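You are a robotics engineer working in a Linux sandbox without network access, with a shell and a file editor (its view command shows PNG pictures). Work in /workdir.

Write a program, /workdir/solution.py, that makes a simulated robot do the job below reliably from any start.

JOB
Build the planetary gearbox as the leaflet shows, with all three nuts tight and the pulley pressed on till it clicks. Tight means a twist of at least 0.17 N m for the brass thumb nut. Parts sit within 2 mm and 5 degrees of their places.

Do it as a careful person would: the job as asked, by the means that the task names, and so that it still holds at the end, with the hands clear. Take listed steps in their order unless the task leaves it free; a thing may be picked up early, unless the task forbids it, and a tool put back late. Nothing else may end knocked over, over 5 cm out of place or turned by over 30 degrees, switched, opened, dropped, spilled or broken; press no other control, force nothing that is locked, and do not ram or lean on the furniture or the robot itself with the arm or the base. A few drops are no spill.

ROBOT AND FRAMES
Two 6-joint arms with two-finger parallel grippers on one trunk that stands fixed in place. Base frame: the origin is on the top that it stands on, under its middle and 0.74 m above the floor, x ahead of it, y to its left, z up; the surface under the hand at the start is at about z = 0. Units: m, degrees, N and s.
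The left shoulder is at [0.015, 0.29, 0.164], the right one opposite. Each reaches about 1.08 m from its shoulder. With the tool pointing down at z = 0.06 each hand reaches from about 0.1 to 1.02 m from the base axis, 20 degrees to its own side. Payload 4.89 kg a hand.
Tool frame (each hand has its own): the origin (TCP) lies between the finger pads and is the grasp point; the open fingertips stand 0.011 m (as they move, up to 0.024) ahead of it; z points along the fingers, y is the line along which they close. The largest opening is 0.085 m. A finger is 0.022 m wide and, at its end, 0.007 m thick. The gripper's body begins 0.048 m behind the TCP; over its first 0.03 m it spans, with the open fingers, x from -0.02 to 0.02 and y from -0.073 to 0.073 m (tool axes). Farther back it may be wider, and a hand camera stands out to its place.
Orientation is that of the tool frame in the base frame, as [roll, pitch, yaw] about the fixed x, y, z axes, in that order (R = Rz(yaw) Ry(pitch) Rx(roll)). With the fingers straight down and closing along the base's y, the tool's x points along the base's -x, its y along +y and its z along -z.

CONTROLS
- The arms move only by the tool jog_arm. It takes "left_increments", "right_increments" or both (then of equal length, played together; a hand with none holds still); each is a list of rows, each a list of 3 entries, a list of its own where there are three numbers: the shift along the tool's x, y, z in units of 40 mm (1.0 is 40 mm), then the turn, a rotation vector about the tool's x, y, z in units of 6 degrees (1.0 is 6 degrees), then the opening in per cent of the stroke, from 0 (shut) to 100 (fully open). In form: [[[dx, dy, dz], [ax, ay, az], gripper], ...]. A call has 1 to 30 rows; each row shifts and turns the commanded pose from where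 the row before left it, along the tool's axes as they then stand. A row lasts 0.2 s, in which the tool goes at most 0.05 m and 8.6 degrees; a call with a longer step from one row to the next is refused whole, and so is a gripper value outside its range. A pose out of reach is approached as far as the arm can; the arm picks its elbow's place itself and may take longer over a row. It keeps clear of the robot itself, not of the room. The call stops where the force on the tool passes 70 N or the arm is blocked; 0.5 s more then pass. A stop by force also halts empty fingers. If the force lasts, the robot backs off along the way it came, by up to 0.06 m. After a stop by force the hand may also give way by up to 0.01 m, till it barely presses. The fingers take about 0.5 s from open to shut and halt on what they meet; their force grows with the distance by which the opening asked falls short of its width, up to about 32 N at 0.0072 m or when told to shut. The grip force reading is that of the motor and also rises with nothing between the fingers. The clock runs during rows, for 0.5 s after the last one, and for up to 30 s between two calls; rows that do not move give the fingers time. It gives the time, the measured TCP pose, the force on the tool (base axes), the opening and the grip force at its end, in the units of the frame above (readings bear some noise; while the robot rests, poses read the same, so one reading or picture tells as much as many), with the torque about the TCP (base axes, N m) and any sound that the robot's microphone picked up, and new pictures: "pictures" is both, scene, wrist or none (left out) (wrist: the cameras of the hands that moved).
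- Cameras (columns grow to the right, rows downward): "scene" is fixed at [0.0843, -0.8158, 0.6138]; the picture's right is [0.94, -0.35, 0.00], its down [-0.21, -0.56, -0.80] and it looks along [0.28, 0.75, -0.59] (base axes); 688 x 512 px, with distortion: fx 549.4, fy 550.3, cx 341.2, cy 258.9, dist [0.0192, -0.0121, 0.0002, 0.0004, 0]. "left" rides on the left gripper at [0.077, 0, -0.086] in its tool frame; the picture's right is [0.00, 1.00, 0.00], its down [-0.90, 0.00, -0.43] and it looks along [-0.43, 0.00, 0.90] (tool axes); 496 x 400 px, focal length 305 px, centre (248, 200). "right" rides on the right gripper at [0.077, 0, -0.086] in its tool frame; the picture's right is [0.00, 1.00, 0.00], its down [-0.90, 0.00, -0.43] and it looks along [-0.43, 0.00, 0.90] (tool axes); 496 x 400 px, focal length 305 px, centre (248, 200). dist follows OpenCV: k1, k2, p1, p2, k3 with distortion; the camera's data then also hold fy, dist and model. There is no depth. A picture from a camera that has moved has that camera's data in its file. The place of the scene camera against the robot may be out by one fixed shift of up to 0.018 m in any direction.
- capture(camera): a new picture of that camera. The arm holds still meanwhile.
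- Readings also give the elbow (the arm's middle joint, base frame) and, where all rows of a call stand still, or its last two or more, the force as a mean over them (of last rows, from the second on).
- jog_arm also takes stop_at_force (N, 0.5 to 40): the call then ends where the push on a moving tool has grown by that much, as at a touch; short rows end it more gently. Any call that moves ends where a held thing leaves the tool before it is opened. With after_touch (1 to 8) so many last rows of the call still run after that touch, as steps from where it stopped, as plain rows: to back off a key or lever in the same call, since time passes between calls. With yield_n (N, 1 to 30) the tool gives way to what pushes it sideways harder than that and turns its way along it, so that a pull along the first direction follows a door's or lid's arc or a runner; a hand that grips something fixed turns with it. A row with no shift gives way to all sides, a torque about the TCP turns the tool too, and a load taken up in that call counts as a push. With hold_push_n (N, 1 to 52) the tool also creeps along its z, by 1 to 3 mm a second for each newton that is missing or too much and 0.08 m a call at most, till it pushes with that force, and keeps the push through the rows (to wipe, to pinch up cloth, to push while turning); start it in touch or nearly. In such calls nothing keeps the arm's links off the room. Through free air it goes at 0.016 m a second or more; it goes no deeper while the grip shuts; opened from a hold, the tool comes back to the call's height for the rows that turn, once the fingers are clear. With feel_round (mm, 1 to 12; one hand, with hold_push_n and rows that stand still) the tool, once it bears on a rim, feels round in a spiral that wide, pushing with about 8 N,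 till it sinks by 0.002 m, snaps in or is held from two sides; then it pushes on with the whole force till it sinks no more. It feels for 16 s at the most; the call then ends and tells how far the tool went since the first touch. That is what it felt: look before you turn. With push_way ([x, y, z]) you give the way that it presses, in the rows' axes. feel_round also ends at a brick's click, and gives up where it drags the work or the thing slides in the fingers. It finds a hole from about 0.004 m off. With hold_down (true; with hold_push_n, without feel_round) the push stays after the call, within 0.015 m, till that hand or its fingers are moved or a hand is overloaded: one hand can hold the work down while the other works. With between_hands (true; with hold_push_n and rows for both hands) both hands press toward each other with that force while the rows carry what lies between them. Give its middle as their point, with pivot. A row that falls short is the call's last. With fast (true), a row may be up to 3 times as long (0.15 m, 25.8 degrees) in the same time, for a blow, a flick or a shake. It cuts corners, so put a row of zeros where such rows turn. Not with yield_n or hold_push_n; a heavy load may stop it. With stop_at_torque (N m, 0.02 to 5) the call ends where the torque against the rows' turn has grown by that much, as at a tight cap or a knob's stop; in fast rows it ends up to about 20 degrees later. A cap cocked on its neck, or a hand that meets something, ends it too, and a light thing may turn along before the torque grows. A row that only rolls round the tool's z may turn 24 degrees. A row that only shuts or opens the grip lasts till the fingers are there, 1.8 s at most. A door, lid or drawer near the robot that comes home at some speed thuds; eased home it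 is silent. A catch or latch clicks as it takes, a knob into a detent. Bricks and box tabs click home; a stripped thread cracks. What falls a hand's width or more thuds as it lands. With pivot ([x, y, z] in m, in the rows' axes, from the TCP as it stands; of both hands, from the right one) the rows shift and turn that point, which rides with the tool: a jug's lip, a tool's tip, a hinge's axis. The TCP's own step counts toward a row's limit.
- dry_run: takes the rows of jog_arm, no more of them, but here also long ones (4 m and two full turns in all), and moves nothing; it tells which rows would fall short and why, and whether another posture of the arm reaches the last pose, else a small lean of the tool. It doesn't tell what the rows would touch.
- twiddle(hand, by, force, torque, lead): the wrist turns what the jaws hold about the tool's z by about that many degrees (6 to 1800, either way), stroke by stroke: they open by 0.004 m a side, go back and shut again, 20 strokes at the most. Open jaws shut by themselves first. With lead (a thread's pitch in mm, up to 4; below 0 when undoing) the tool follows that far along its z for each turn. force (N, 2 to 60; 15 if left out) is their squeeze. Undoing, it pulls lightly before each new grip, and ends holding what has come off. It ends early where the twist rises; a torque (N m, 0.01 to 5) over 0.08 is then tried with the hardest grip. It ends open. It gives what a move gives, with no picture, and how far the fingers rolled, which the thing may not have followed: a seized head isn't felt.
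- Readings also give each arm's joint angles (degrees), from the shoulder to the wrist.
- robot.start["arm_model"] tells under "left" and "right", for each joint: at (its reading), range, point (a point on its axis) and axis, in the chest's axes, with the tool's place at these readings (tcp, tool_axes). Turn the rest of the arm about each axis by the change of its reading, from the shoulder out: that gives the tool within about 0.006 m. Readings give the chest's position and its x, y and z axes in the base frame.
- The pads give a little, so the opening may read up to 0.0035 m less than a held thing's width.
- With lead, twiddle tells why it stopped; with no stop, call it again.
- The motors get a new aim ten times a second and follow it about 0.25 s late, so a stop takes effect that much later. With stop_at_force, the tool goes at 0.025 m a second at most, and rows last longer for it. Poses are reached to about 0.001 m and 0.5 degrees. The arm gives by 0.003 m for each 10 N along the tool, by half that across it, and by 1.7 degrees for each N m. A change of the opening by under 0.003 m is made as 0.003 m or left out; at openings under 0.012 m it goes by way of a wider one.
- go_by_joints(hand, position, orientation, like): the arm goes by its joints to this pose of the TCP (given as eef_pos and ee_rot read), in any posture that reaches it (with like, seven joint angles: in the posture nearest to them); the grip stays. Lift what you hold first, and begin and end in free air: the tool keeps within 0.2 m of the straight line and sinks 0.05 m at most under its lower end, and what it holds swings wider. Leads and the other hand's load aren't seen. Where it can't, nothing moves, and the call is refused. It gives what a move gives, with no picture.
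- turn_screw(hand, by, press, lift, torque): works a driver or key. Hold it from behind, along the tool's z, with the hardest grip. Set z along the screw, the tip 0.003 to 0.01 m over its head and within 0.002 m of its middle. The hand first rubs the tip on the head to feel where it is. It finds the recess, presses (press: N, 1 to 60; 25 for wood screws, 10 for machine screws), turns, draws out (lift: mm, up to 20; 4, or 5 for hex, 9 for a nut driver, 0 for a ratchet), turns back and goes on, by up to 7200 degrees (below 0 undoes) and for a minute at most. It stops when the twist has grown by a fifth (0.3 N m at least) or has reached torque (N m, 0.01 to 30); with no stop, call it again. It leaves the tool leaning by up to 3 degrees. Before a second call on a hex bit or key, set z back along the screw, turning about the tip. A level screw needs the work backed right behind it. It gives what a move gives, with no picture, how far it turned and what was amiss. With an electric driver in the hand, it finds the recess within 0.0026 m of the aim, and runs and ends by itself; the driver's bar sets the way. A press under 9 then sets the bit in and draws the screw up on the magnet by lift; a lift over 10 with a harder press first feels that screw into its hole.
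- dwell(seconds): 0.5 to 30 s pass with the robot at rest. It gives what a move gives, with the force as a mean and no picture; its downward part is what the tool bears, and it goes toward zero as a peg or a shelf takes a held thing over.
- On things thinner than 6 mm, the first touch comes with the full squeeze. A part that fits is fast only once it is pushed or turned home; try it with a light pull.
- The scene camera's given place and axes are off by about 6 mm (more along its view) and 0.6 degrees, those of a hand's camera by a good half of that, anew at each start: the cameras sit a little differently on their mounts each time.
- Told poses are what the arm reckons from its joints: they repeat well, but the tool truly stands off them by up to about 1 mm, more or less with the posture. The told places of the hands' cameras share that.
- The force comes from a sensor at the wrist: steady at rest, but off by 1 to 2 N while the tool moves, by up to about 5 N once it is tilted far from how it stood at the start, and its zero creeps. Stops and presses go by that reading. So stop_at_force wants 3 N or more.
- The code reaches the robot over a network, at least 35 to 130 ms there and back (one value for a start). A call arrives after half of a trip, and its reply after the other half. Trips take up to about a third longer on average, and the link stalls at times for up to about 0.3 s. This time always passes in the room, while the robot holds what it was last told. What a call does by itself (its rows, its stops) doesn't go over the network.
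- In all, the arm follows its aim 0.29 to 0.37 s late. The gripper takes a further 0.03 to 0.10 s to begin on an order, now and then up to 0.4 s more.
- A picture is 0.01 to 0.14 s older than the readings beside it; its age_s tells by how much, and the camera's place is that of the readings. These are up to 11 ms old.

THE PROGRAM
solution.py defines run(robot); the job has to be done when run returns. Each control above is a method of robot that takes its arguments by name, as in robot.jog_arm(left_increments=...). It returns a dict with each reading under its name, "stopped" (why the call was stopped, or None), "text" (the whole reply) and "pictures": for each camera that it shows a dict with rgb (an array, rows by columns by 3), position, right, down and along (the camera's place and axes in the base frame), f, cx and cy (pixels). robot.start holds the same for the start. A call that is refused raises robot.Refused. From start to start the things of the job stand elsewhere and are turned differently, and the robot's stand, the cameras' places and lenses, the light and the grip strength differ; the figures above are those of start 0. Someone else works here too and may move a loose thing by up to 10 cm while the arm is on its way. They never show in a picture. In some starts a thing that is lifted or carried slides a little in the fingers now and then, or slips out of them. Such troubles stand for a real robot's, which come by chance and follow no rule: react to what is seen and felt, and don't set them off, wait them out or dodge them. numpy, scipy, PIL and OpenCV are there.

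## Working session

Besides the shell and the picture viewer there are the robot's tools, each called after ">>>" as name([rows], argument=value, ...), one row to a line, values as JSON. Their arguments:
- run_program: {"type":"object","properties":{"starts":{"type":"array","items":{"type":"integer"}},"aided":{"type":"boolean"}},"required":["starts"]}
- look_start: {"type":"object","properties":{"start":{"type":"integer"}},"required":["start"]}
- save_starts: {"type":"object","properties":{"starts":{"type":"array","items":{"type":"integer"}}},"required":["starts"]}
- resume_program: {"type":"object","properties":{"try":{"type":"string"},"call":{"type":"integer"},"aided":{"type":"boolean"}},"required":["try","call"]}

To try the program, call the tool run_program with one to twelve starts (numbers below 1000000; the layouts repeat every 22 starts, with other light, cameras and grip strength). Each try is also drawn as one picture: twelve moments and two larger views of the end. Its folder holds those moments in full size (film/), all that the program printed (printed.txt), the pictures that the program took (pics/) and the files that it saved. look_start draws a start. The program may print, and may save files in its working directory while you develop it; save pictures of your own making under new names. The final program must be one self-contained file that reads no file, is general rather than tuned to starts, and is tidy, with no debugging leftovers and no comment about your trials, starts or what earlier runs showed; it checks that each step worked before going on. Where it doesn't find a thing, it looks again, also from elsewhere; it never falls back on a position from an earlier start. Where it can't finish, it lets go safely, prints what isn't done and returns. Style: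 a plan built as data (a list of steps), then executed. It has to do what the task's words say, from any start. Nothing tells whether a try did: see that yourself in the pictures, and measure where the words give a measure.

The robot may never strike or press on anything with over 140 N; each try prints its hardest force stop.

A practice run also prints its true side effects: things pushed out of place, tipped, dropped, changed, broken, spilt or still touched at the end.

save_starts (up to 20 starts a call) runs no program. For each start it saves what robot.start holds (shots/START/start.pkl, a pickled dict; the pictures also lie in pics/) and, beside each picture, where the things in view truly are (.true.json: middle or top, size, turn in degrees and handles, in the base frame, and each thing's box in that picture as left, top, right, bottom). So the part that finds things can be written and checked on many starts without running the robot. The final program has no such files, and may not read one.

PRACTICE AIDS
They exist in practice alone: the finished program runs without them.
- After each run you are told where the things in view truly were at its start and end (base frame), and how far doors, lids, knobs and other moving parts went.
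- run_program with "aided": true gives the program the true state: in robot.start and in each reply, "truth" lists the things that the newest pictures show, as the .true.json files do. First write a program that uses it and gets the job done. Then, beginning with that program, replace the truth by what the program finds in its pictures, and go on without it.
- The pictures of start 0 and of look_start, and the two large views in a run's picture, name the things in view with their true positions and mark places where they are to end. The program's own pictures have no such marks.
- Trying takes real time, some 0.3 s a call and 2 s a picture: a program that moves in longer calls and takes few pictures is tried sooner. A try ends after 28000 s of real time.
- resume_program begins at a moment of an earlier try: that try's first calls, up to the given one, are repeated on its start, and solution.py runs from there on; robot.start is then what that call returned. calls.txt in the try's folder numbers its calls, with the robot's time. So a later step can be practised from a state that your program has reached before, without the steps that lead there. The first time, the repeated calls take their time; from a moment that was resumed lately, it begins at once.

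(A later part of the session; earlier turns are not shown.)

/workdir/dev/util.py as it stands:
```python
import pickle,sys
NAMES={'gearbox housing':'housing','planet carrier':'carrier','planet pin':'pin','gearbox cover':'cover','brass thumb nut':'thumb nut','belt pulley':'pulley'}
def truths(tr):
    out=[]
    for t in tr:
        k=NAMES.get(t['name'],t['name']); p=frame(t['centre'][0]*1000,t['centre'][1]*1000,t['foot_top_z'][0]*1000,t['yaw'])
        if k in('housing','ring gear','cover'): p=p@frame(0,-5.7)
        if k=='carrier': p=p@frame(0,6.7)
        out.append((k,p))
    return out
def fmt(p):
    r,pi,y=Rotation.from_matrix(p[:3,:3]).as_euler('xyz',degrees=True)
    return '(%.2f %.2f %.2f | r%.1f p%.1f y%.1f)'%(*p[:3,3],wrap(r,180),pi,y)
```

```bash
cd /workdir && ls && cat mk.sh && cat src/p1_shapes.py
```

```text
core.py
dev
mk.sh
montage.py
pics
runs
shots
solution.py
src
start0
v
cd /workdir; cat src/p[1-3]_*.py > core.py; (cat core.py dev/util.py dev/$1; echo "$2") > solution.py
import itertools
from dataclasses import dataclass, field

import cv2
import numpy as np
from scipy.spatial.transform import Rotation

# ---------------------------------------------------------------- frames (mm and degrees)

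X, Y, Z = np.eye(3)
inv = np.linalg.inv
norm = np.linalg.norm


def frame(x=0.0, y=0.0, z=0.0, yaw=0.0, pitch=0.0, roll=0.0):
    pose = np.eye(4)
    pose[:3, :3] = Rotation.from_euler("xyz", [roll, pitch, yaw], degrees=True).as_matrix()
    pose[:3, 3] = x, y, z
    return pose


def nudged(pose, shift=(0, 0, 0), turn=(0, 0, 0)):
    """The pose shifted, and turned about its own origin, along the outer axes."""
    out = pose.copy()
    out[:3, :3] = Rotation.from_rotvec(np.radians(turn)).as_matrix() @ pose[:3, :3]
    out[:3, 3] += shift
    return out


def turn_of(matrix):
    return Rotation.from_matrix(matrix[:3, :3]).as_rotvec(degrees=True)


def apply(pose, points):
    return np.asarray(points, float) @ pose[:3, :3].T + pose[:3, 3]


def wrap(angle, period=360.0):
    return (angle + period / 2) % period - period / 2


def unit(angle):
    return np.stack([np.cos(np.radians(angle)), np.sin(np.radians(angle))], -1)


def heading(vector):
    return np.degrees(np.arctan2(vector[1], vector[0]))


def yaw_of(pose):
    return heading(pose[:2, 0])


def lean_of(pose):
    return np.degrees(np.arccos(np.clip(pose[2, 2], -1, 1)))


# ---------------------------------------------------------------- shapes of the parts

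def disc(radius, centre=(0, 0)):
    return np.asarray(centre) + radius * unit(np.arange(0, 360, 5.0))


def hull(*outlines):
    return cv2.convexHull(np.vstack(outlines).astype(np.float32))[:, 0].astype(float)


def box(x0, x1, y0, y1):
    return np.array([(x0, y0), (x1, y0), (x1, y1), (x0, y1)], float)


def toothed(count, *corners, start=0.0):
    """A gear's outline; corners are (radius, half width) of a tooth from root to tip."""
    flank = [(r, -np.degrees(w / r)) for r, w in corners]
    tooth = flank + [(r, -a) for r, a in reversed(flank)]
    return np.array([r * unit(start + 360 / count * k + a) for k in range(count) for r, a in tooth])


def along(outline, spacing):
    """Evenly spread points of a closed outline, with their tangents."""
    steps = np.roll(outline, -1, 0) - outline
    lengths = norm(steps, axis=1)
    ends = np.cumsum(lengths)
    count = max(20, int(ends[-1] / spacing))
    run = (np.arange(count) + 0.5) * ends[-1] / count
    k = np.searchsorted(ends, run)
    tangents = steps[k] / lengths[k, None]
    return outline[k] + tangents * (run - ends[k] + lengths[k])[:, None], tangents


def lifted(points, z):
    return np.c_[points, np.full(len(points), z)]


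@dataclass
class Prism:
    """An outline drawn out from low to high: added ('body'), taken away ('hole') or painted on ('mark')."""
    role: str
    outline: np.ndarray
    low: float
    high: float
    face: str = "steel"
    side: str = None
    bevel: float = 0.0


class Shape:
    """A solid made of prisms; period is the turn about z after which it looks the same (0: round)."""
    GRID = 0.2

    def __init__(self, prisms, period=0, spacing=1.5):
        self.prisms, self.period = prisms, period
        self.radius = max(norm(p.outline, axis=1).max() for p in prisms)
        self.height = max(p.high for p in prisms)
        self.levels = np.unique([z for p in prisms for z in (p.low, p.high)])
        self.grid = max(self.GRID, self.radius / 320)
        self.half = int(self.radius / self.grid) + 3
        self.slabs = np.zeros((len(self.levels) + 1, 2 * self.half, 2 * self.half), np.uint8)
        for p in prisms:
            corners = np.round((p.outline / self.grid + self.half) * 16).astype(np.int32)
            for k in np.flatnonzero((self.levels > p.low) & (self.levels <= p.high)):
                cv2.fillPoly(self.slabs[k], [corners], int(p.role == "body"), shift=4)
        self.creases = self._creases(spacing)
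        self.corners = np.vstack([lifted(along(p.outline, 3)[0], z) for p in prisms if p.role == "body"
                                  for z in (p.low, p.high)])

    def holds(self, points):
        cells = np.clip(np.round(points[..., :2] / self.grid).astype(int) + self.half, 0, 2 * self.half - 1)
        return self.slabs[np.searchsorted(self.levels, points[..., 2]), cells[..., 1], cells[..., 0]] > 0

    def _creases(self, spacing):
        found = []
        for p in self.prisms:
            points, tangents = along(p.outline, spacing)
            tangents = lifted(tangents, 0)
            outward = np.cross(tangents, Z)
            for z in {p.low, p.high}:
                rim = lifted(points, z)
                filled = sum(self.holds(rim + 2 * self.grid * a * outward + 0.2 * b * Z).astype(int)
                             for a in (-1, 1) for b in (-1, 1))
                keep = (filled % 2 == 1) | (p.role == "mark")
                found.append(np.c_[rim, tangents, rim - p.bevel * outward][keep])
        return np.vstack(found)

    def edges(self, eye):
        """Rows of (point, tangent, point as it shows): creases, and round bodies' flanks as seen from eye."""
        found = [self.creases]
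        for p in self.prisms:
            centre = p.outline.mean(0)
            radii = norm(p.outline - centre, axis=1)
            away = norm(eye[:2] - centre)
            if p.role == "body" and np.ptp(radii) < 1e-6 and len(radii) > 4 and away > 1.5 * radii[0]:
                levels = np.arange(p.low + 1.5, p.high - 1, 1.5)
                for sign in (-1, 1):
                    angle = heading(eye[:2] - centre) + sign * np.degrees(np.arccos(radii[0] / away))
                    line = np.c_[np.tile(centre + (radii[0] + 0.3) * unit(angle), (len(levels), 1)), levels]
                    found.append(np.c_[line, np.tile(Z, (len(levels), 1)), line - np.r_[0.3 * unit(angle), 0]])
        return np.vstack(found)


STUD_CIRCLE, PIN_CIRCLE = 54.0, 27.0
STUD_ANGLES, PIN_ANGLES = (90, 210, 330), (30, 150, 270)
STUDS = [STUD_CIRCLE * unit(a) for a in STUD_ANGLES]
PIN_HOLES = [PIN_CIRCLE * unit(a) for a in PIN_ANGLES]
FLANGE = hull(disc(51), *[disc(8.5, c) for c in STUDS])
RING_TEETH, PLANET_TEETH, SUN_TEETH = 42, 15, 12


def bearing(outer, inner, height, seal, paint):
    return Shape([Prism("body", disc(outer), 0, height, "steel", "mirror"),
                  *[Prism("mark", disc(r), z, z, face) for z in (0, height)
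                    for r, face in zip(seal, (paint, "steel"))],
                  Prism("hole", disc(inner), 0, height, "mirror")])


SHAPES = {
    "housing": Shape([Prism("body", FLANGE, 0, 29, "dark"),
                      Prism("hole", disc(42.2), 13.3, 29, "dark"),
                      Prism("hole", disc(21.4), 7.2, 13.3, "dark"),
                      Prism("hole", disc(15), 0, 7.2, "mirror"),
                      *[Prism("body", disc(2.8, c), 29, 69, "steel", "mirror", 0.4) for c in STUDS]], 120, 3),
    "large bearing": bearing(21, 10, 12, (18, 13), "dark"),
    "carrier": Shape([Prism("body", disc(10), 0, 22, "steel", "mirror"),
                      Prism("body", hull(*[disc(9, c) for c in PIN_HOLES]), 22, 30, "steel", "mirror"),
                      *[Prism("hole", disc(4.2, c), 23, 30) for c in PIN_HOLES],
                      Prism("body", disc(5), 30, 42, "steel", bevel=0.2)], 120),
    "pin": Shape([Prism("body", disc(4), 0, 30, "steel", "mirror", 0.3)]),
    "ring gear": Shape([Prism("body", FLANGE, 0, 14, "steel", "mirror"),
                        Prism("hole", toothed(RING_TEETH, (40.8, 2.6), (42.6, 1.8), (44.1, 1.0), start=90),
                              0, 14, "mirror"),
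                        *[Prism("hole", disc(3.1, c), 0, 14, "mirror") for c in STUDS]], 120, 2.5),
    "planet gear": Shape([Prism("body", toothed(PLANET_TEETH, (12.7, 1.5), (16.3, 0.6)), 0, 12, "brass"),
                          Prism("body", disc(9), 12, 22, "brass"),
                          Prism("hole", disc(4.1), 0, 22, "brass")], 24, 1.2),
    "sun gear": Shape([Prism("body", toothed(SUN_TEETH, (10, 1.6), (13.4, 0.5)), 0, 12, "dark"),
                       Prism("body", disc(6), 12, 46, "steel", "mirror"),
                       Prism("body", disc(5), 46, 59, "steel", "mirror", 0.2)], 30, 1.2),
    "cover": Shape([Prism("body", FLANGE, 0, 18, "blue"),
                    *[Prism("hole", disc(3.25, c), 0, 18, "blue") for c in STUDS],
                    Prism("body", disc(21), 18, 28, "blue"),
                    Prism("hole", disc(16.2), 23, 28, "blue"),
                    Prism("hole", disc(8), 0, 23, "mirror")], 120, 2.5),
    "thumb nut": Shape([Prism("body", disc(6.5), 0, 5, "brass"),
                        Prism("body", disc(10.9), 5, 14, "brass", bevel=0.4),
                        Prism("hole", disc(3.05), 0, 14, "brass")]),
    "small bearing": bearing(16, 6, 10, (13.5, 8.7), "red"),
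    "pulley": Shape([Prism("body", disc(17), 0, 1),
                     Prism("body", disc(15.2), 1, 15, "steel", "mirror"),
                     Prism("body", disc(17), 15, 16),
                     Prism("hole", disc(5.05), 0, 16, "mirror")]),
    "shaft rest": Shape([Prism("body", box(-85, 85, -22, 22), 0, 22, "white")], 180, 4),
}


def finger_reach(gap):
    """How far the fingertips stand ahead of the TCP at this opening."""
    return np.sqrt(56.6 ** 2 - (gap / 2 - 5.4) ** 2) - 31.9


def finger_blocks(gap):
    """Boxes (x0, x1, y0, y1, z0, z1) in the tool frame that enclose pad, finger and linkage on either side."""
    tip, face = finger_reach(gap), gap / 2
    half = [(11, face, face + 6.5, tip - 38, tip),
            (8, face + 6.5, face + 13, tip - 40, tip - 6),
            (15, face - 1, face + 22, tip - 55, tip - 37),
            (19, min(face, 6), face + 31, tip - 75, tip - 46),
            (19, 6, 58 + face * 0.36, -92, tip - 46 - max(0, 24 - face))]
    return [(-x, x, *sorted((s * y0, s * y1)), z0, z1) for s in (-1, 1) for x, y0, y1, z0, z1 in half]
```

```bash
cd /workdir && cat src/p2_vision.py src/p3_arm.py
```

```text
# ---------------------------------------------------------------- measuring in pictures

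RAY = np.r_[0.7, 1.1, 1.6, np.arange(2.2, 30, 1.0), np.arange(30, 110, 2.0)]
ON_TABLE = (8, 8, 0, 0, 0, 8)


class View:
    """A hand camera's picture, with the pose of the tool and the camera's mount on it."""

    def __init__(self, picture, tool, mount, gap):
        self.rgb, self.tool, self.mount, self.gap = picture["rgb"], tool, mount, gap
        self.focal, self.centre = picture["f"], np.array([picture["cx"], picture["cy"]]) - 0.5
        self.tones = cv2.GaussianBlur(np.sqrt(self.rgb.astype(np.float32) * 255), (0, 0), 0.6)
        dx, dy = (cv2.Sobel(self.tones, -1, *d) / 8 for d in ((1, 0), (0, 1)))
        self.tensor = np.dstack([(dx * dx).sum(2), (dx * dy).sum(2), (dy * dy).sum(2)])
        self.grain = np.sqrt(np.median(self.tensor[..., 0] + self.tensor[..., 2]))
        self.clear = np.zeros(self.rgb.shape[:2], np.uint8)
        self.clear[4:-4, 4:-4] = 1
        for x0, x1, y0, y1, z0, z1 in finger_blocks(gap):
            corners = list(itertools.product((x0, x1), (y0, y1), (max(z0, -70), z1)))
            cv2.fillConvexPoly(self.clear, hull(self.project(corners, inv(mount))).astype(np.int32), 0)
        self.clear = cv2.erode(self.clear, np.ones((7, 7)))

    @property
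    def camera(self):
        return self.tool @ self.mount

    def project(self, points, seen=None):
        """Pixels of points; seen takes them to the camera's frame (from the base frame if left out)."""
        local = apply(inv(self.camera) if seen is None else seen, points)
        return self.centre + self.focal * local[..., :2] / np.maximum(local[..., 2:], 1.0)

    def ground(self, pixels, z=0.0):
        """Where the rays through pixels meet the level z."""
        camera = self.camera
        rays = lifted((np.atleast_2d(pixels) - self.centre) / self.focal, 1) @ camera[:3, :3].T
        return camera[:3, 3] + rays * (z - camera[2, 3]) / np.minimum(rays[:, 2:], -0.02)

    def shows(self, pixels):
        cells = np.clip(np.round(pixels).astype(int), 0, np.array(self.clear.shape[::-1]) - 1)
        return self.clear[cells[..., 1], cells[..., 0]] > 0

    def edges(self, shape, pose, others=()):
        """The shape's edge points that are in sight, with their pixels and the normals there."""
        seen = inv(self.camera) @ pose
        eye = inv(seen)[:3, 3]
        rows = shape.edges(eye)
        rows = rows[self.shows(self.project(rows[:, 6:], seen))]
        for solid, place in [(shape, pose), *others]:
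            toward = eye - rows[:, :3]
            rays = rows[:, None, :3] + RAY[:, None] * (toward / norm(toward, axis=1)[:, None])[:, None]
            rows = rows[~solid.holds(apply(inv(place) @ pose, rays)).any(1)]
        pixels = self.project(rows[:, 6:], seen)
        run = self.project(rows[:, 6:] + 0.1 * rows[:, 3:6], seen) - pixels
        return rows[:, 6:], pixels, run[:, ::-1] * [1, -1] / np.maximum(norm(run, axis=1), 1e-9)[:, None]

    def support(self, pixels, normals):
        """How well each pixel lies on an edge with that normal, from 0 to 1."""
        grid = pixels.reshape(-1, len(normals), 2).astype(np.float32)
        xx, xy, yy = np.moveaxis(cv2.remap(self.tensor, grid, None, cv2.INTER_LINEAR), 2, 0)
        nx, ny = normals.T
        across = np.maximum(xx * nx * nx + 2 * xy * nx * ny + yy * ny * ny, 0)
        strength = np.maximum(np.sqrt(across) - np.sqrt(np.maximum(xx + yy - across, 0)), 0)
        return strength / (strength + 3 + 2 * self.grain)

    def nearest_edges(self, pixels, normals, reach):
        """The edge found along each normal within reach pixels, with a weight."""
        steps = np.arange(-reach - 1, reach + 1.01, 0.25)
        lines = pixels[:, None] + steps[:, None] * normals[:, None]
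        tangents = normals[:, None, ::-1] * [1, -1]
        profile = sum(cv2.remap(self.tones, (lines + k * tangents).astype(np.float32), None, cv2.INTER_CUBIC)
                      for k in (-1, 0, 1)) / 3
        slope, steps = norm(profile[:, 6:] - profile[:, :-6], axis=2) / 1.5, steps[4:-4]
        left, mid, right = slope[:, :-2], slope[:, 1:-1], slope[:, 2:]
        peaks = mid * ((mid >= left) & (mid > right))
        best = np.arange(len(pixels)), (np.sqrt(peaks) * np.exp(-(steps / reach) ** 2)).argmax(1)
        bend = np.minimum(left[best] - 2 * mid[best] + right[best], -1e-6)
        offset = steps[best[1]] + np.clip(0.125 * (left[best] - right[best]) / bend, -0.25, 0.25)
        return pixels + offset[:, None] * normals, peaks[best] ** 2 / (peaks[best] ** 2 + (4 + 3 * self.grain) ** 2)


def edge_score(shape, pose, view, others=()):
    _, pixels, normals = view.edges(shape, pose, others)
    return view.support(pixels, normals).mean() if len(pixels) >= 12 else 0.0


def search(shape, pose, view, shifts, turns=(0,), others=()):
    """The best of the poses that these shifts and turns about the shape's own axis give."""
    best = 0.0, pose
    for turn in turns:
        turned = pose @ frame(yaw=turn)
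        points, _, normals = view.edges(shape, turned, others)
        if len(points) >= 12:
            scores = view.support(view.project(apply(turned, points) + shifts[:, None]), normals).mean(1)
            if scores.max() > best[0]:
                best = scores.max(), nudged(turned, shifts[scores.argmax()])
    return best[1]


def spread(first, second, reach, step=0.5):
    """A grid of shifts along two directions."""
    marks = np.arange(-reach, reach + step / 2, step)
    return np.array([a * first + b * second for a in marks for b in marks])


def fit(shape, pose, views, freedom=ON_TABLE, others=(), reaches=(3, 2, 1.5, 1.5), mount_freedom=(0,) * 6):
    """Lays the shape's edges on those in the views. Freedom is the expected error of the pose, as three
    shifts and three turns. With mount_freedom the views' camera mount is corrected as well."""
    sigma = np.array([*freedom, *mount_freedom], float)
    free = np.flatnonzero(sigma)
    mount, change = views[0].mount, np.zeros(12)

    def misfit(x, matches):
        seen_from = mount @ nudged(np.eye(4), x[6:9], x[9:])
        placed = nudged(pose, x[:3], x[3:6])
        return np.concatenate([((view.project(points, inv(view.tool @ seen_from) @ placed) - found) * normals).sum(1)
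                               for view, points, normals, found, _ in matches])

    for reach in reaches:
        matches = []
        for view in views:
            points, pixels, normals = view.edges(shape, nudged(pose, change[:3], change[3:6]), others)
            if len(points) >= 12:
                matches.append((view, points, normals, *view.nearest_edges(pixels, normals, reach)))
        if not matches:
            break
        trust = np.concatenate([m[-1] for m in matches])
        base = misfit(change, matches)
        slopes = np.array([(misfit(change + 0.01 * np.eye(12)[k], matches) - base) / 0.01 for k in free]).T
        step = np.zeros(len(free))
        for _ in range(5):
            weighted = slopes.T * trust / (1 + ((base + slopes @ step) / (0.3 * reach)) ** 2)
            step = -np.linalg.solve(weighted @ slopes + np.diag(sigma[free] ** -2.0),
                                    weighted @ base + change[free] / sigma[free] ** 2)
        change[free] += step
        if any(mount_freedom):
            for view in views:
                view.mount = mount @ nudged(np.eye(4), change[6:9], change[9:])
    return nudged(pose, change[:3], change[3:6])


# ---------------------------------------------------------------- the arms

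STROKE = 85.3


def tool_down(x, y, z, yaw, pitch=0.0):
    return frame(x, y, z, yaw, pitch, 180)


class Arm:
    """One arm with its gripper and camera. It keeps track of the commanded pose, the aim."""

    def __init__(self, robot, side, readings):
        self.robot, self.side, self.readings = robot, side, readings
        self.base = np.array(robot.start["arm_model"][side]["point"][0][:2]) * 1000
        self.sign = np.sign(self.base[1])
        self.aim = self.tool
        self.opening = min(self.gap, STROKE)
        self.mount = frame(77, 0, -86, pitch=-25.5) @ frame(yaw=90)

    def read(self, name):
        return np.array(self.readings[f"{self.side}_{name}"], float)

    @property
    def tool(self):
        roll, pitch, yaw = self.read("ee_rot")
        return frame(*self.read("eef_pos") * 1000, yaw, pitch, roll)

    @property
    def gap(self):
        return float(self.read("grip_width")) * 1000

    def polar(self, pose):
        """The pose as (distance and bearing from the arm's base, height, wrist turn, pitch, roll)."""
        roll, pitch, yaw = Rotation.from_matrix(pose[:3, :3]).as_euler("xyz", degrees=True)
        out = pose[:2, 3] - self.base
        bearing = wrap(heading(out) + 60 * self.sign) - 60 * self.sign
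        return np.array([norm(out), bearing, pose[2, 3], wrap(yaw - self.slack_yaw(out)), pitch, wrap(roll - 180)])

    def slack_yaw(self, out):
        """The tool's yaw at which the last joint stands in the middle of its range."""
        return 180 + heading(out) + self.sign * np.degrees(np.arcsin(127 / max(norm(out), 130)))

    def sweep(self, start, end):
        """Poses from start to end round the arm's base, without winding the wrist past its stop."""
        a, b = self.polar(start), self.polar(end)
        length = np.hypot(norm((b - a)[[0, 2]]), np.radians(b[1] - a[1]) * max(a[0], b[0]))
        count = int(max(length / 42, (abs(b[3] - a[3] + b[1] - a[1]) + norm((b - a)[4:])) / 7.5)) + 1
        poses = []
        for radius, bearing, z, turn, pitch, roll in np.linspace(a, b, count + 1)[1:]:
            out = radius * unit(bearing)
            poses.append(frame(*(self.base + out), z, self.slack_yaw(out) + turn, pitch, 180 + roll))
        return poses

    def rows(self, poses, step=48.0, turn=8.4):
        """Rows for jog_arm that lead from the aim through the poses, with the pose after each."""
        rows, stations, at = [], [], self.aim
        for pose in poses:
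            whole = inv(at) @ pose
            count = int(max(norm(whole[:3, 3]) / step, norm(turn_of(whole)) / turn)) + 1
            start = at
            for share in np.arange(1, count + 1) / count:
                station = start @ nudged(np.eye(4), share * whole[:3, 3], share * turn_of(whole))
                move = inv(at) @ station
                rows.append([(move[:3, 3] / 40).tolist(), (turn_of(move) / 6).tolist(), self.opening / STROKE * 100])
                stations.append(station)
                at = station
        return rows, stations

    def call(self, control, **arguments):
        reply = getattr(self.robot, control)(**arguments)
        self.readings.update(reply)
        return reply

    def jog(self, *poses, step=48.0, **options):
        """Moves through the poses; tells whether the move ran to its end."""
        rows, stations = self.rows(poses, step)
        for k in range(0, len(rows), 30):
            reply = self.call("jog_arm", **{f"{self.side}_increments": rows[k:k + 30]}, **options)
            if reply["stopped"]:
                self.aim = self.halted_at([self.aim] + stations[k:k + 30])
                return False
            self.aim = stations[k:k + 30][-1]
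        return True

    def halted_at(self, stations):
        """The aim after a stop: on the rows' line, as far as the tool got."""
        tool = self.tool
        line = [nudged(a, s * (b - a)[:3, 3], s * turn_of(b @ inv(a)))
                for a, b in zip(stations, stations[1:]) for s in np.linspace(0, 1, 21)]
        nearest = min(line, key=lambda p: norm((p - tool)[:3, 3]) + norm((p - tool)[:3, :3]) * 10)
        return nearest if norm((nearest - tool)[:3, 3]) < 2.5 else tool

    def grip(self, opening):
        self.opening = float(np.clip(opening, 0, STROKE))
        self.jog(self.aim)

    def look(self, *poses):
        """Moves through the poses, comes to rest and takes a picture."""
        if poses:
            self.jog(*poses)
        reply = self.call("jog_arm", pictures="wrist", **{f"{self.side}_increments": self.rows([self.aim])[0]})
        return View(reply["pictures"][self.side], self.tool, self.mount, self.gap)
```

```bash
cd /workdir && cat dev/util.py dev/t2.py; ls runs runs/011_start17 runs/011_start17/film
```

```text
import pickle,sys
NAMES={'gearbox housing':'housing','planet carrier':'carrier','planet pin':'pin','gearbox cover':'cover','brass thumb nut':'thumb nut','belt pulley':'pulley'}
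def truths(tr):
    out=[]
    for t in tr:
        k=NAMES.get(t['name'],t['name']); p=frame(t['centre'][0]*1000,t['centre'][1]*1000,t['foot_top_z'][0]*1000,t['yaw'])
        if k in('housing','ring gear','cover'): p=p@frame(0,-5.7)
        if k=='carrier': p=p@frame(0,6.7)
        out.append((k,p))
    return out
def fmt(p):
    r,pi,y=Rotation.from_matrix(p[:3,:3]).as_euler('xyz',degrees=True)
    return '(%.2f %.2f %.2f | r%.1f p%.1f y%.1f)'%(*p[:3,3],wrap(r,180),pi,y)
class Counting:
    def __init__(s,r): s.r=r; s.start=r.start; s.Refused=r.Refused; s.n=0; s.log=[]
    def __getattr__(s,k):
        def f(**kw):
            s.n+=1; return getattr(s.r,k)(**kw)
        return f
# kind, seat, width, tip height, entry z, preferred tool yaws in the housing frame
def plan():
    P=[('large bearing',frame(0,0,7.2),42,6.6,13.3,(30,90,150,210,270,330))]
    P+=[('carrier',frame(0,0,0),10,31,19.2,None)]
    P+=[('pin',frame(*c,23),8,14,30,(a,a+180)) for a,c in zip(PIN_ANGLES,PIN_HOLES)]
    P+=[('ring gear',frame(0,0,29),23,3,69,None)]
    P+=[('planet gear',frame(*c,30),18,14.5,53,(a,a+180)) for a,c in zip(PIN_ANGLES,PIN_HOLES)]
    P+=[('sun gear',frame(0,0,30),12,27,42,(30,90,150,210,270,330))]
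    P+=[('cover',frame(0,0,44),42,19.5,89,None)]
    P+=[('thumb nut',frame(*c,62),22,5.5,69,(a,a+180)) for a,c in zip(STUD_ANGLES,STUDS)]
    P+=[('small bearing',frame(0,0,67),32,5.7,89,(30,90,150,210,270,330))]
    P+=[('pulley',frame(0,0,77),34,1.0,89,(30,90,150,210,270,330))]
    return P
def clearance(tool,gap,pts):
    q=apply(inv(tool),pts); B=np.array(finger_blocks(gap)+[(-40,40,-40,40,-250,-48),(40,102,-18,18,-120,-80),(-54,-30,-20,20,-120,-80)])
    d=np.maximum(np.maximum(B[:,::2]-q[:,None],q[:,None]-B[:,1::2]),0)
    return norm(d,axis=2).min()
def run(robot):
    so=sys.stdout; sys.stdout=open('log.txt','w',buffering=1)
    try: trial(Counting(robot))
    finally: sys.stdout.close(); sys.stdout=so
def trial(robot):
    rd=dict(robot.start); D=[]
    if RESUME: S=pickle.load(open(RESUME,'rb')); robot.n=S['n']; robot.start=dict(robot.start,arm_model=S['model'])
    L,R=Arm(robot,'left',rd),Arm(robot,'right',rd)
    def go(a,p): a.jog(*a.sweep(a.aim,p))
    def park(a): go(a,nudged(a.aim,[0,0,200-a.aim[2,3]] if a.aim[2,3]<200 else [0,0,0])); go(a,tool_down(450,a.sign*600,250,180+a.sign*40))
    def look(a,tag,*p):
        v=a.look(*p); D.append((tag,a.side,v.rgb,v.tool,v.mount,v.gap,rd.get('truth'))); return v
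    def tr(kind,near):
        c=[t for t in rd.get('truth',[]) if NAMES.get(t['name'],t['name'])==kind]
        if c: t=min(c,key=lambda t:norm(np.array(t['centre'][:2])*1000-near[:2,3])); return t['centre'],t['foot_top_z'],t['yaw'],t['tilt']
    hs=SHAPES['housing']
    if RESUME:
        T,H,built,k0=S['T'],S['H'],S['built'],S['k']
        for a in(L,R): a.aim,a.mount,a.opening=S[a.side]
        cur=L if S['cur']=='left' else R
    else:
        T=truths(robot.start['truth']); H=[p for k,p in T if k=='housing'][0]; built=[]; k0=0
        for a in(L,R): a.jog(nudged(a.aim,[0,0,330-a.aim[2,3]])); go(a,tool_down(450,a.sign*600,330,180+a.sign*40))
        for a in (R,L):
            mid=a.slack_yaw(H[:2,3]-a.base); vs=[]
            for turn,back,z in ((-100,0,110),(0,-60,110),(0,0,110),(100,0,110)):
                vs.append(look(a,'cal',*a.sweep(a.aim,tool_down(*H[:2,3],z,mid+turn)@frame(back))))
                for k,p in truths(rd['truth']):
                    if all(norm((p-q)[:2,3])>5 for _,q in T): T.append((k,p))
            H=fit(hs,H,vs,reaches=(14,12,9,6,4,3,2,1.5,1.5),mount_freedom=(5,5,5,1,1,1)); a.mount=vs[0].mount; print(a.side,fmt(H),fmt(a.mount))
            if a is R: park(a)
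        cur=L; T=[t for t in T if t[0]!='housing']
    if not [1 for t in T if t[0]=='pulley']: T.append(('pulley',frame(421,-24)))
    for k,(kind,seat,width,tip,entry,yaws) in enumerate(plan()):
        if k<k0: continue
        pickle.dump(dict(T=T,H=H,built=built,k=k,n=robot.n,cur=cur.side,model=robot.start['arm_model'],**{a.side:(a.aim,a.mount,a.opening) for a in(L,R)}),open('state%d.pkl'%k,'wb'))
        pickle.dump(D,open('views.pkl','wb'))
        if k>=STOP: break
        print('=====',k,kind,'call',robot.n,'t',rd['time_s'])
        sh=SHAPES[kind]; i=[i for i,t in enumerate(T) if t[0]==kind][0]; P=T.pop(i)[1]
        a=cur if 250<norm(P[:2,3]-cur.base) and P[1,3]*cur.sign>-100 else (L if cur is R else R)
        if a is not cur: park(cur); cur=a
        obst=np.vstack([apply(p,SHAPES[n].corners) for n,p in T]+[apply(H,hs.corners)])
        mid=a.slack_yaw(P[:2,3]-a.base); wide=width+14
        def grasp(P,yaw): return tool_down(*P[:2,3],P[2,3]+tip+finger_reach(width),yaw)
        if kind=='ring gear':
            yaw=min([yaw_of(P)+s+d for s in STUD_ANGLES for d in(90,-90)],key=lambda y:abs(wrap(y-mid)))
            lobe=min(STUD_ANGLES,key=lambda s:abs(wrap(yaw_of(P)+s-yaw+90,180)))
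            grasp=lambda P,yaw,s=lobe: tool_down(*apply(P,[*50.9*unit(s),tip+finger_reach(width)]),yaw_of(P)+s+90+180*round((yaw-yaw_of(P)-s-90)/180))
        else: yaw=max(mid+np.arange(-90,91,15),key=lambda y:min(clearance(grasp(P,y),wide,obst),12)-abs(y-mid)/100)
        g=grasp(P,yaw); a.opening=wide
        hov=tool_down(*P[:2,3],max(sh.height+50,110),yaw)@frame(-35)
        v=look(a,kind+' table',*a.sweep(a.aim,nudged(hov,[0,0,140-hov[2,3]])),hov)
        P0=P; P=search(sh,P,v,spread(X,Y,3),np.arange(0,sh.period,2) if 0<sh.period<100 else (0,)); P=fit(sh,P,[v])
        print('table',fmt(P),'truth',fmt(P0),'score %.2f'%edge_score(sh,P,v))
        g=grasp(P,yaw); a.jog(nudged(g,[0,0,sh.height-tip+10]),nudged(g,[0,0,3])); a.jog(g,step=2,stop_at_force=6); a.grip(0); a.grip(0)
        G=inv(a.tool)@P; print('grip',a.gap,a.read('grasp_force'),a.read('wrist_force'),'err',fmt(inv(g)@a.tool))
        a.jog(nudged(g,[0,0,125-tip])); 
        dest=H@seat
        if kind=='planet gear':
            ang=heading(apply(inv(H)@H@built[1][1],[*seat[:2,3],0])); dest=H@frame(*PIN_CIRCLE*unit(ang),30,ang-(ang-90)*42/15)
        if kind=='sun gear':
            ang=30+yaw_of(built[1][1]); ph=ang-(ang-90)*42/15
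            dest=H@frame(0,0,30,ang+15-(ph-ang-180)*15/12)
        if kind=='pin': dest=H@built[1][1]@frame(*seat[:3,3])
        mid=a.slack_yaw(dest[:2,3]-a.base)
        if sh.period: cands=[dest@frame(yaw=t) for t in np.arange(0,360,sh.period)]
        else: cands=[dest@frame(yaw=t) for t in np.arange(0,360,1)]
        def cost(d):
            y=yaw_of(d@inv(G)); return abs(wrap(y-mid))+(0 if yaws is None else 20*min(abs(wrap(y-yaw_of(H)-w)) for w in yaws))
        D0=dest; dest=min(cands,key=cost); tgt=dest@inv(G); tgt=tool_down(*tgt[:3,3],yaw_of(tgt))
        hov=nudged(tgt,[0,0,(105 if k>=10 else 85)-seat[2,3]])@frame(-(sh.radius+20))
        v=look(a,kind+' held',*a.sweep(a.aim,nudged(hov,[0,0,a.aim[2,3]-hov[2,3]])),hov)
        W=v.tool@G; ax=v.tool[:3,:3]
        W=search(sh,W,v,spread(ax[:,0],ax[:,1],2)); W=fit(sh,W,[v],(2,2,.7,1,1,3 if sh.period else 0))
        G2=inv(v.tool)@W; print('held',fmt(G2),'was',fmt(G),'score %.2f'%edge_score(sh,W,v),'F',a.read('wrist_force'),a.read('wrist_torque'))
        oth=[(SHAPES[n],H@p) for n,p in built]+[(sh,W)]
        n,rel=([('housing',np.eye(4))]+[b for b in built if b[0] in('ring gear','cover')])[-1]
        oth=[(SHAPES[m],H@p) for m,p in built+[('housing',np.eye(4))] if m!=n]+[(sh,W)]
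        H2=fit(SHAPES[n],H@rel,[v],others=oth)@inv(rel); print('assembly by',n,fmt(H2),'moved',fmt(inv(H)@H2),'score %.2f'%edge_score(SHAPES[n],H2@rel,v,oth))
        if n!='housing' and kind in('cover',): pass
        dest=H2@inv(H)@dest; H=H2
        if kind=='pin':
            C=fit(SHAPES['carrier'],H@built[1][1],[v],(1,1,0,0,0,5),others=[(hs,H),(sh,W)]); print('carrier',fmt(inv(H)@C))
            dest=C@inv(H@built[1][1])@dest; built[1]=('carrier',inv(H)@C)
        Gv=G2 if sh.radius>30 else frame(*G2[:3,3],yaw_of(G2),0,180)
        tgt=nudged(dest@inv(Gv),OFFSET.get(k,(0,0,0)))
        up=entry-seat[2,3]+3
        a.jog(nudged(tgt,[0,0,hov[2,3]-tgt[2,3]]),nudged(tgt,[0,0,up]),nudged(tgt,[0,0,up])); e=a.tool[:3,3]-nudged(tgt,[0,0,up])[:3,3]
        print('above err',e.round(2),'F',a.read('wrist_force'))
        ok=a.jog(nudged(tgt,[0,0,-3]),step=1.5,stop_at_force=6)
        def rep(t): print(t,'part at',fmt(inv(H)@a.tool@Gv),'seat',seat[:3,3].round(1),'F',a.read('wrist_force'),'T',a.read('wrist_torque'),'gap',a.gap,[l for l in rd['text'].split('\n') if not l.startswith(('left','right','time','chest','pictures'))])
        rep('down')
        if kind=='thumb nut':
            for j in range(4):
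                r=a.call('twiddle',hand=a.side,by=1800,force=15,torque=0.22,lead=1.0); rep('twiddle t=%s'%r['time_s'])
                if r['stopped'] or 'twist' in r['text']: break
            a.aim=a.tool; a.opening=a.gap
        elif kind=='pulley':
            a.jog(nudged(tgt,[0,0,-3]),step=1,stop_at_force=30); rep('press')
        elif (inv(H)@a.tool@Gv)[2,3]>seat[2,3]+2.5:
            a.call('jog_arm',**{a.side+'_increments':a.rows([a.aim]*3)[0]},hold_push_n=12,feel_round=2); a.aim=a.tool; rep('feel')
            a.jog(nudged(a.aim,[0,0,tgt[2,3]-3-a.aim[2,3]]),step=1.5,stop_at_force=10); rep('down')
        z=(inv(H)@a.tool@Gv)[2,3]
        a.grip(width+7); p=nudged(a.aim,[0,0,45]); v=look(a,kind+' placed',p,p@frame(-30))
        rel=inv(H)@dest; rel[2,3]=z; oth=[(SHAPES[m],H@p) for m,p in built+[('housing',np.eye(4))]]
        Q=fit(sh,H@rel,[v],(1,1,2,0,0,5 if sh.period else 0),others=oth); print('placed',fmt(inv(H)@Q),'wanted',fmt(rel),'score %.2f'%edge_score(sh,Q,v,oth),'truth',tr(kind,Q),'housing',tr('housing',H))
        built.append((kind,inv(H)@D0))
        a.jog(nudged(a.aim,[0,0,max(0,150-a.aim[2,3])]))
    pickle.dump(D,open('views.pkl','wb'))
runs:
002_start1
004_start0
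005_start0
006_start10
007_start1
008_start1
009_start2
010_start17
011_start17

runs/011_start17:
calls.txt
film
film.png
log.txt
pics
printed.txt
solution.py
state10.pkl
state11.pkl
state12.pkl
state13.pkl
state14.pkl
state15.pkl
views.pkl

runs/011_start17/film:
00_0s.png
01_24s.png
02_48s.png
03_82s.png
04_104s.png
05_133s.png
06_167s.png
07_214s.png
08_271s.png
09_385s.png
10_629s.png
11_837s.png
```

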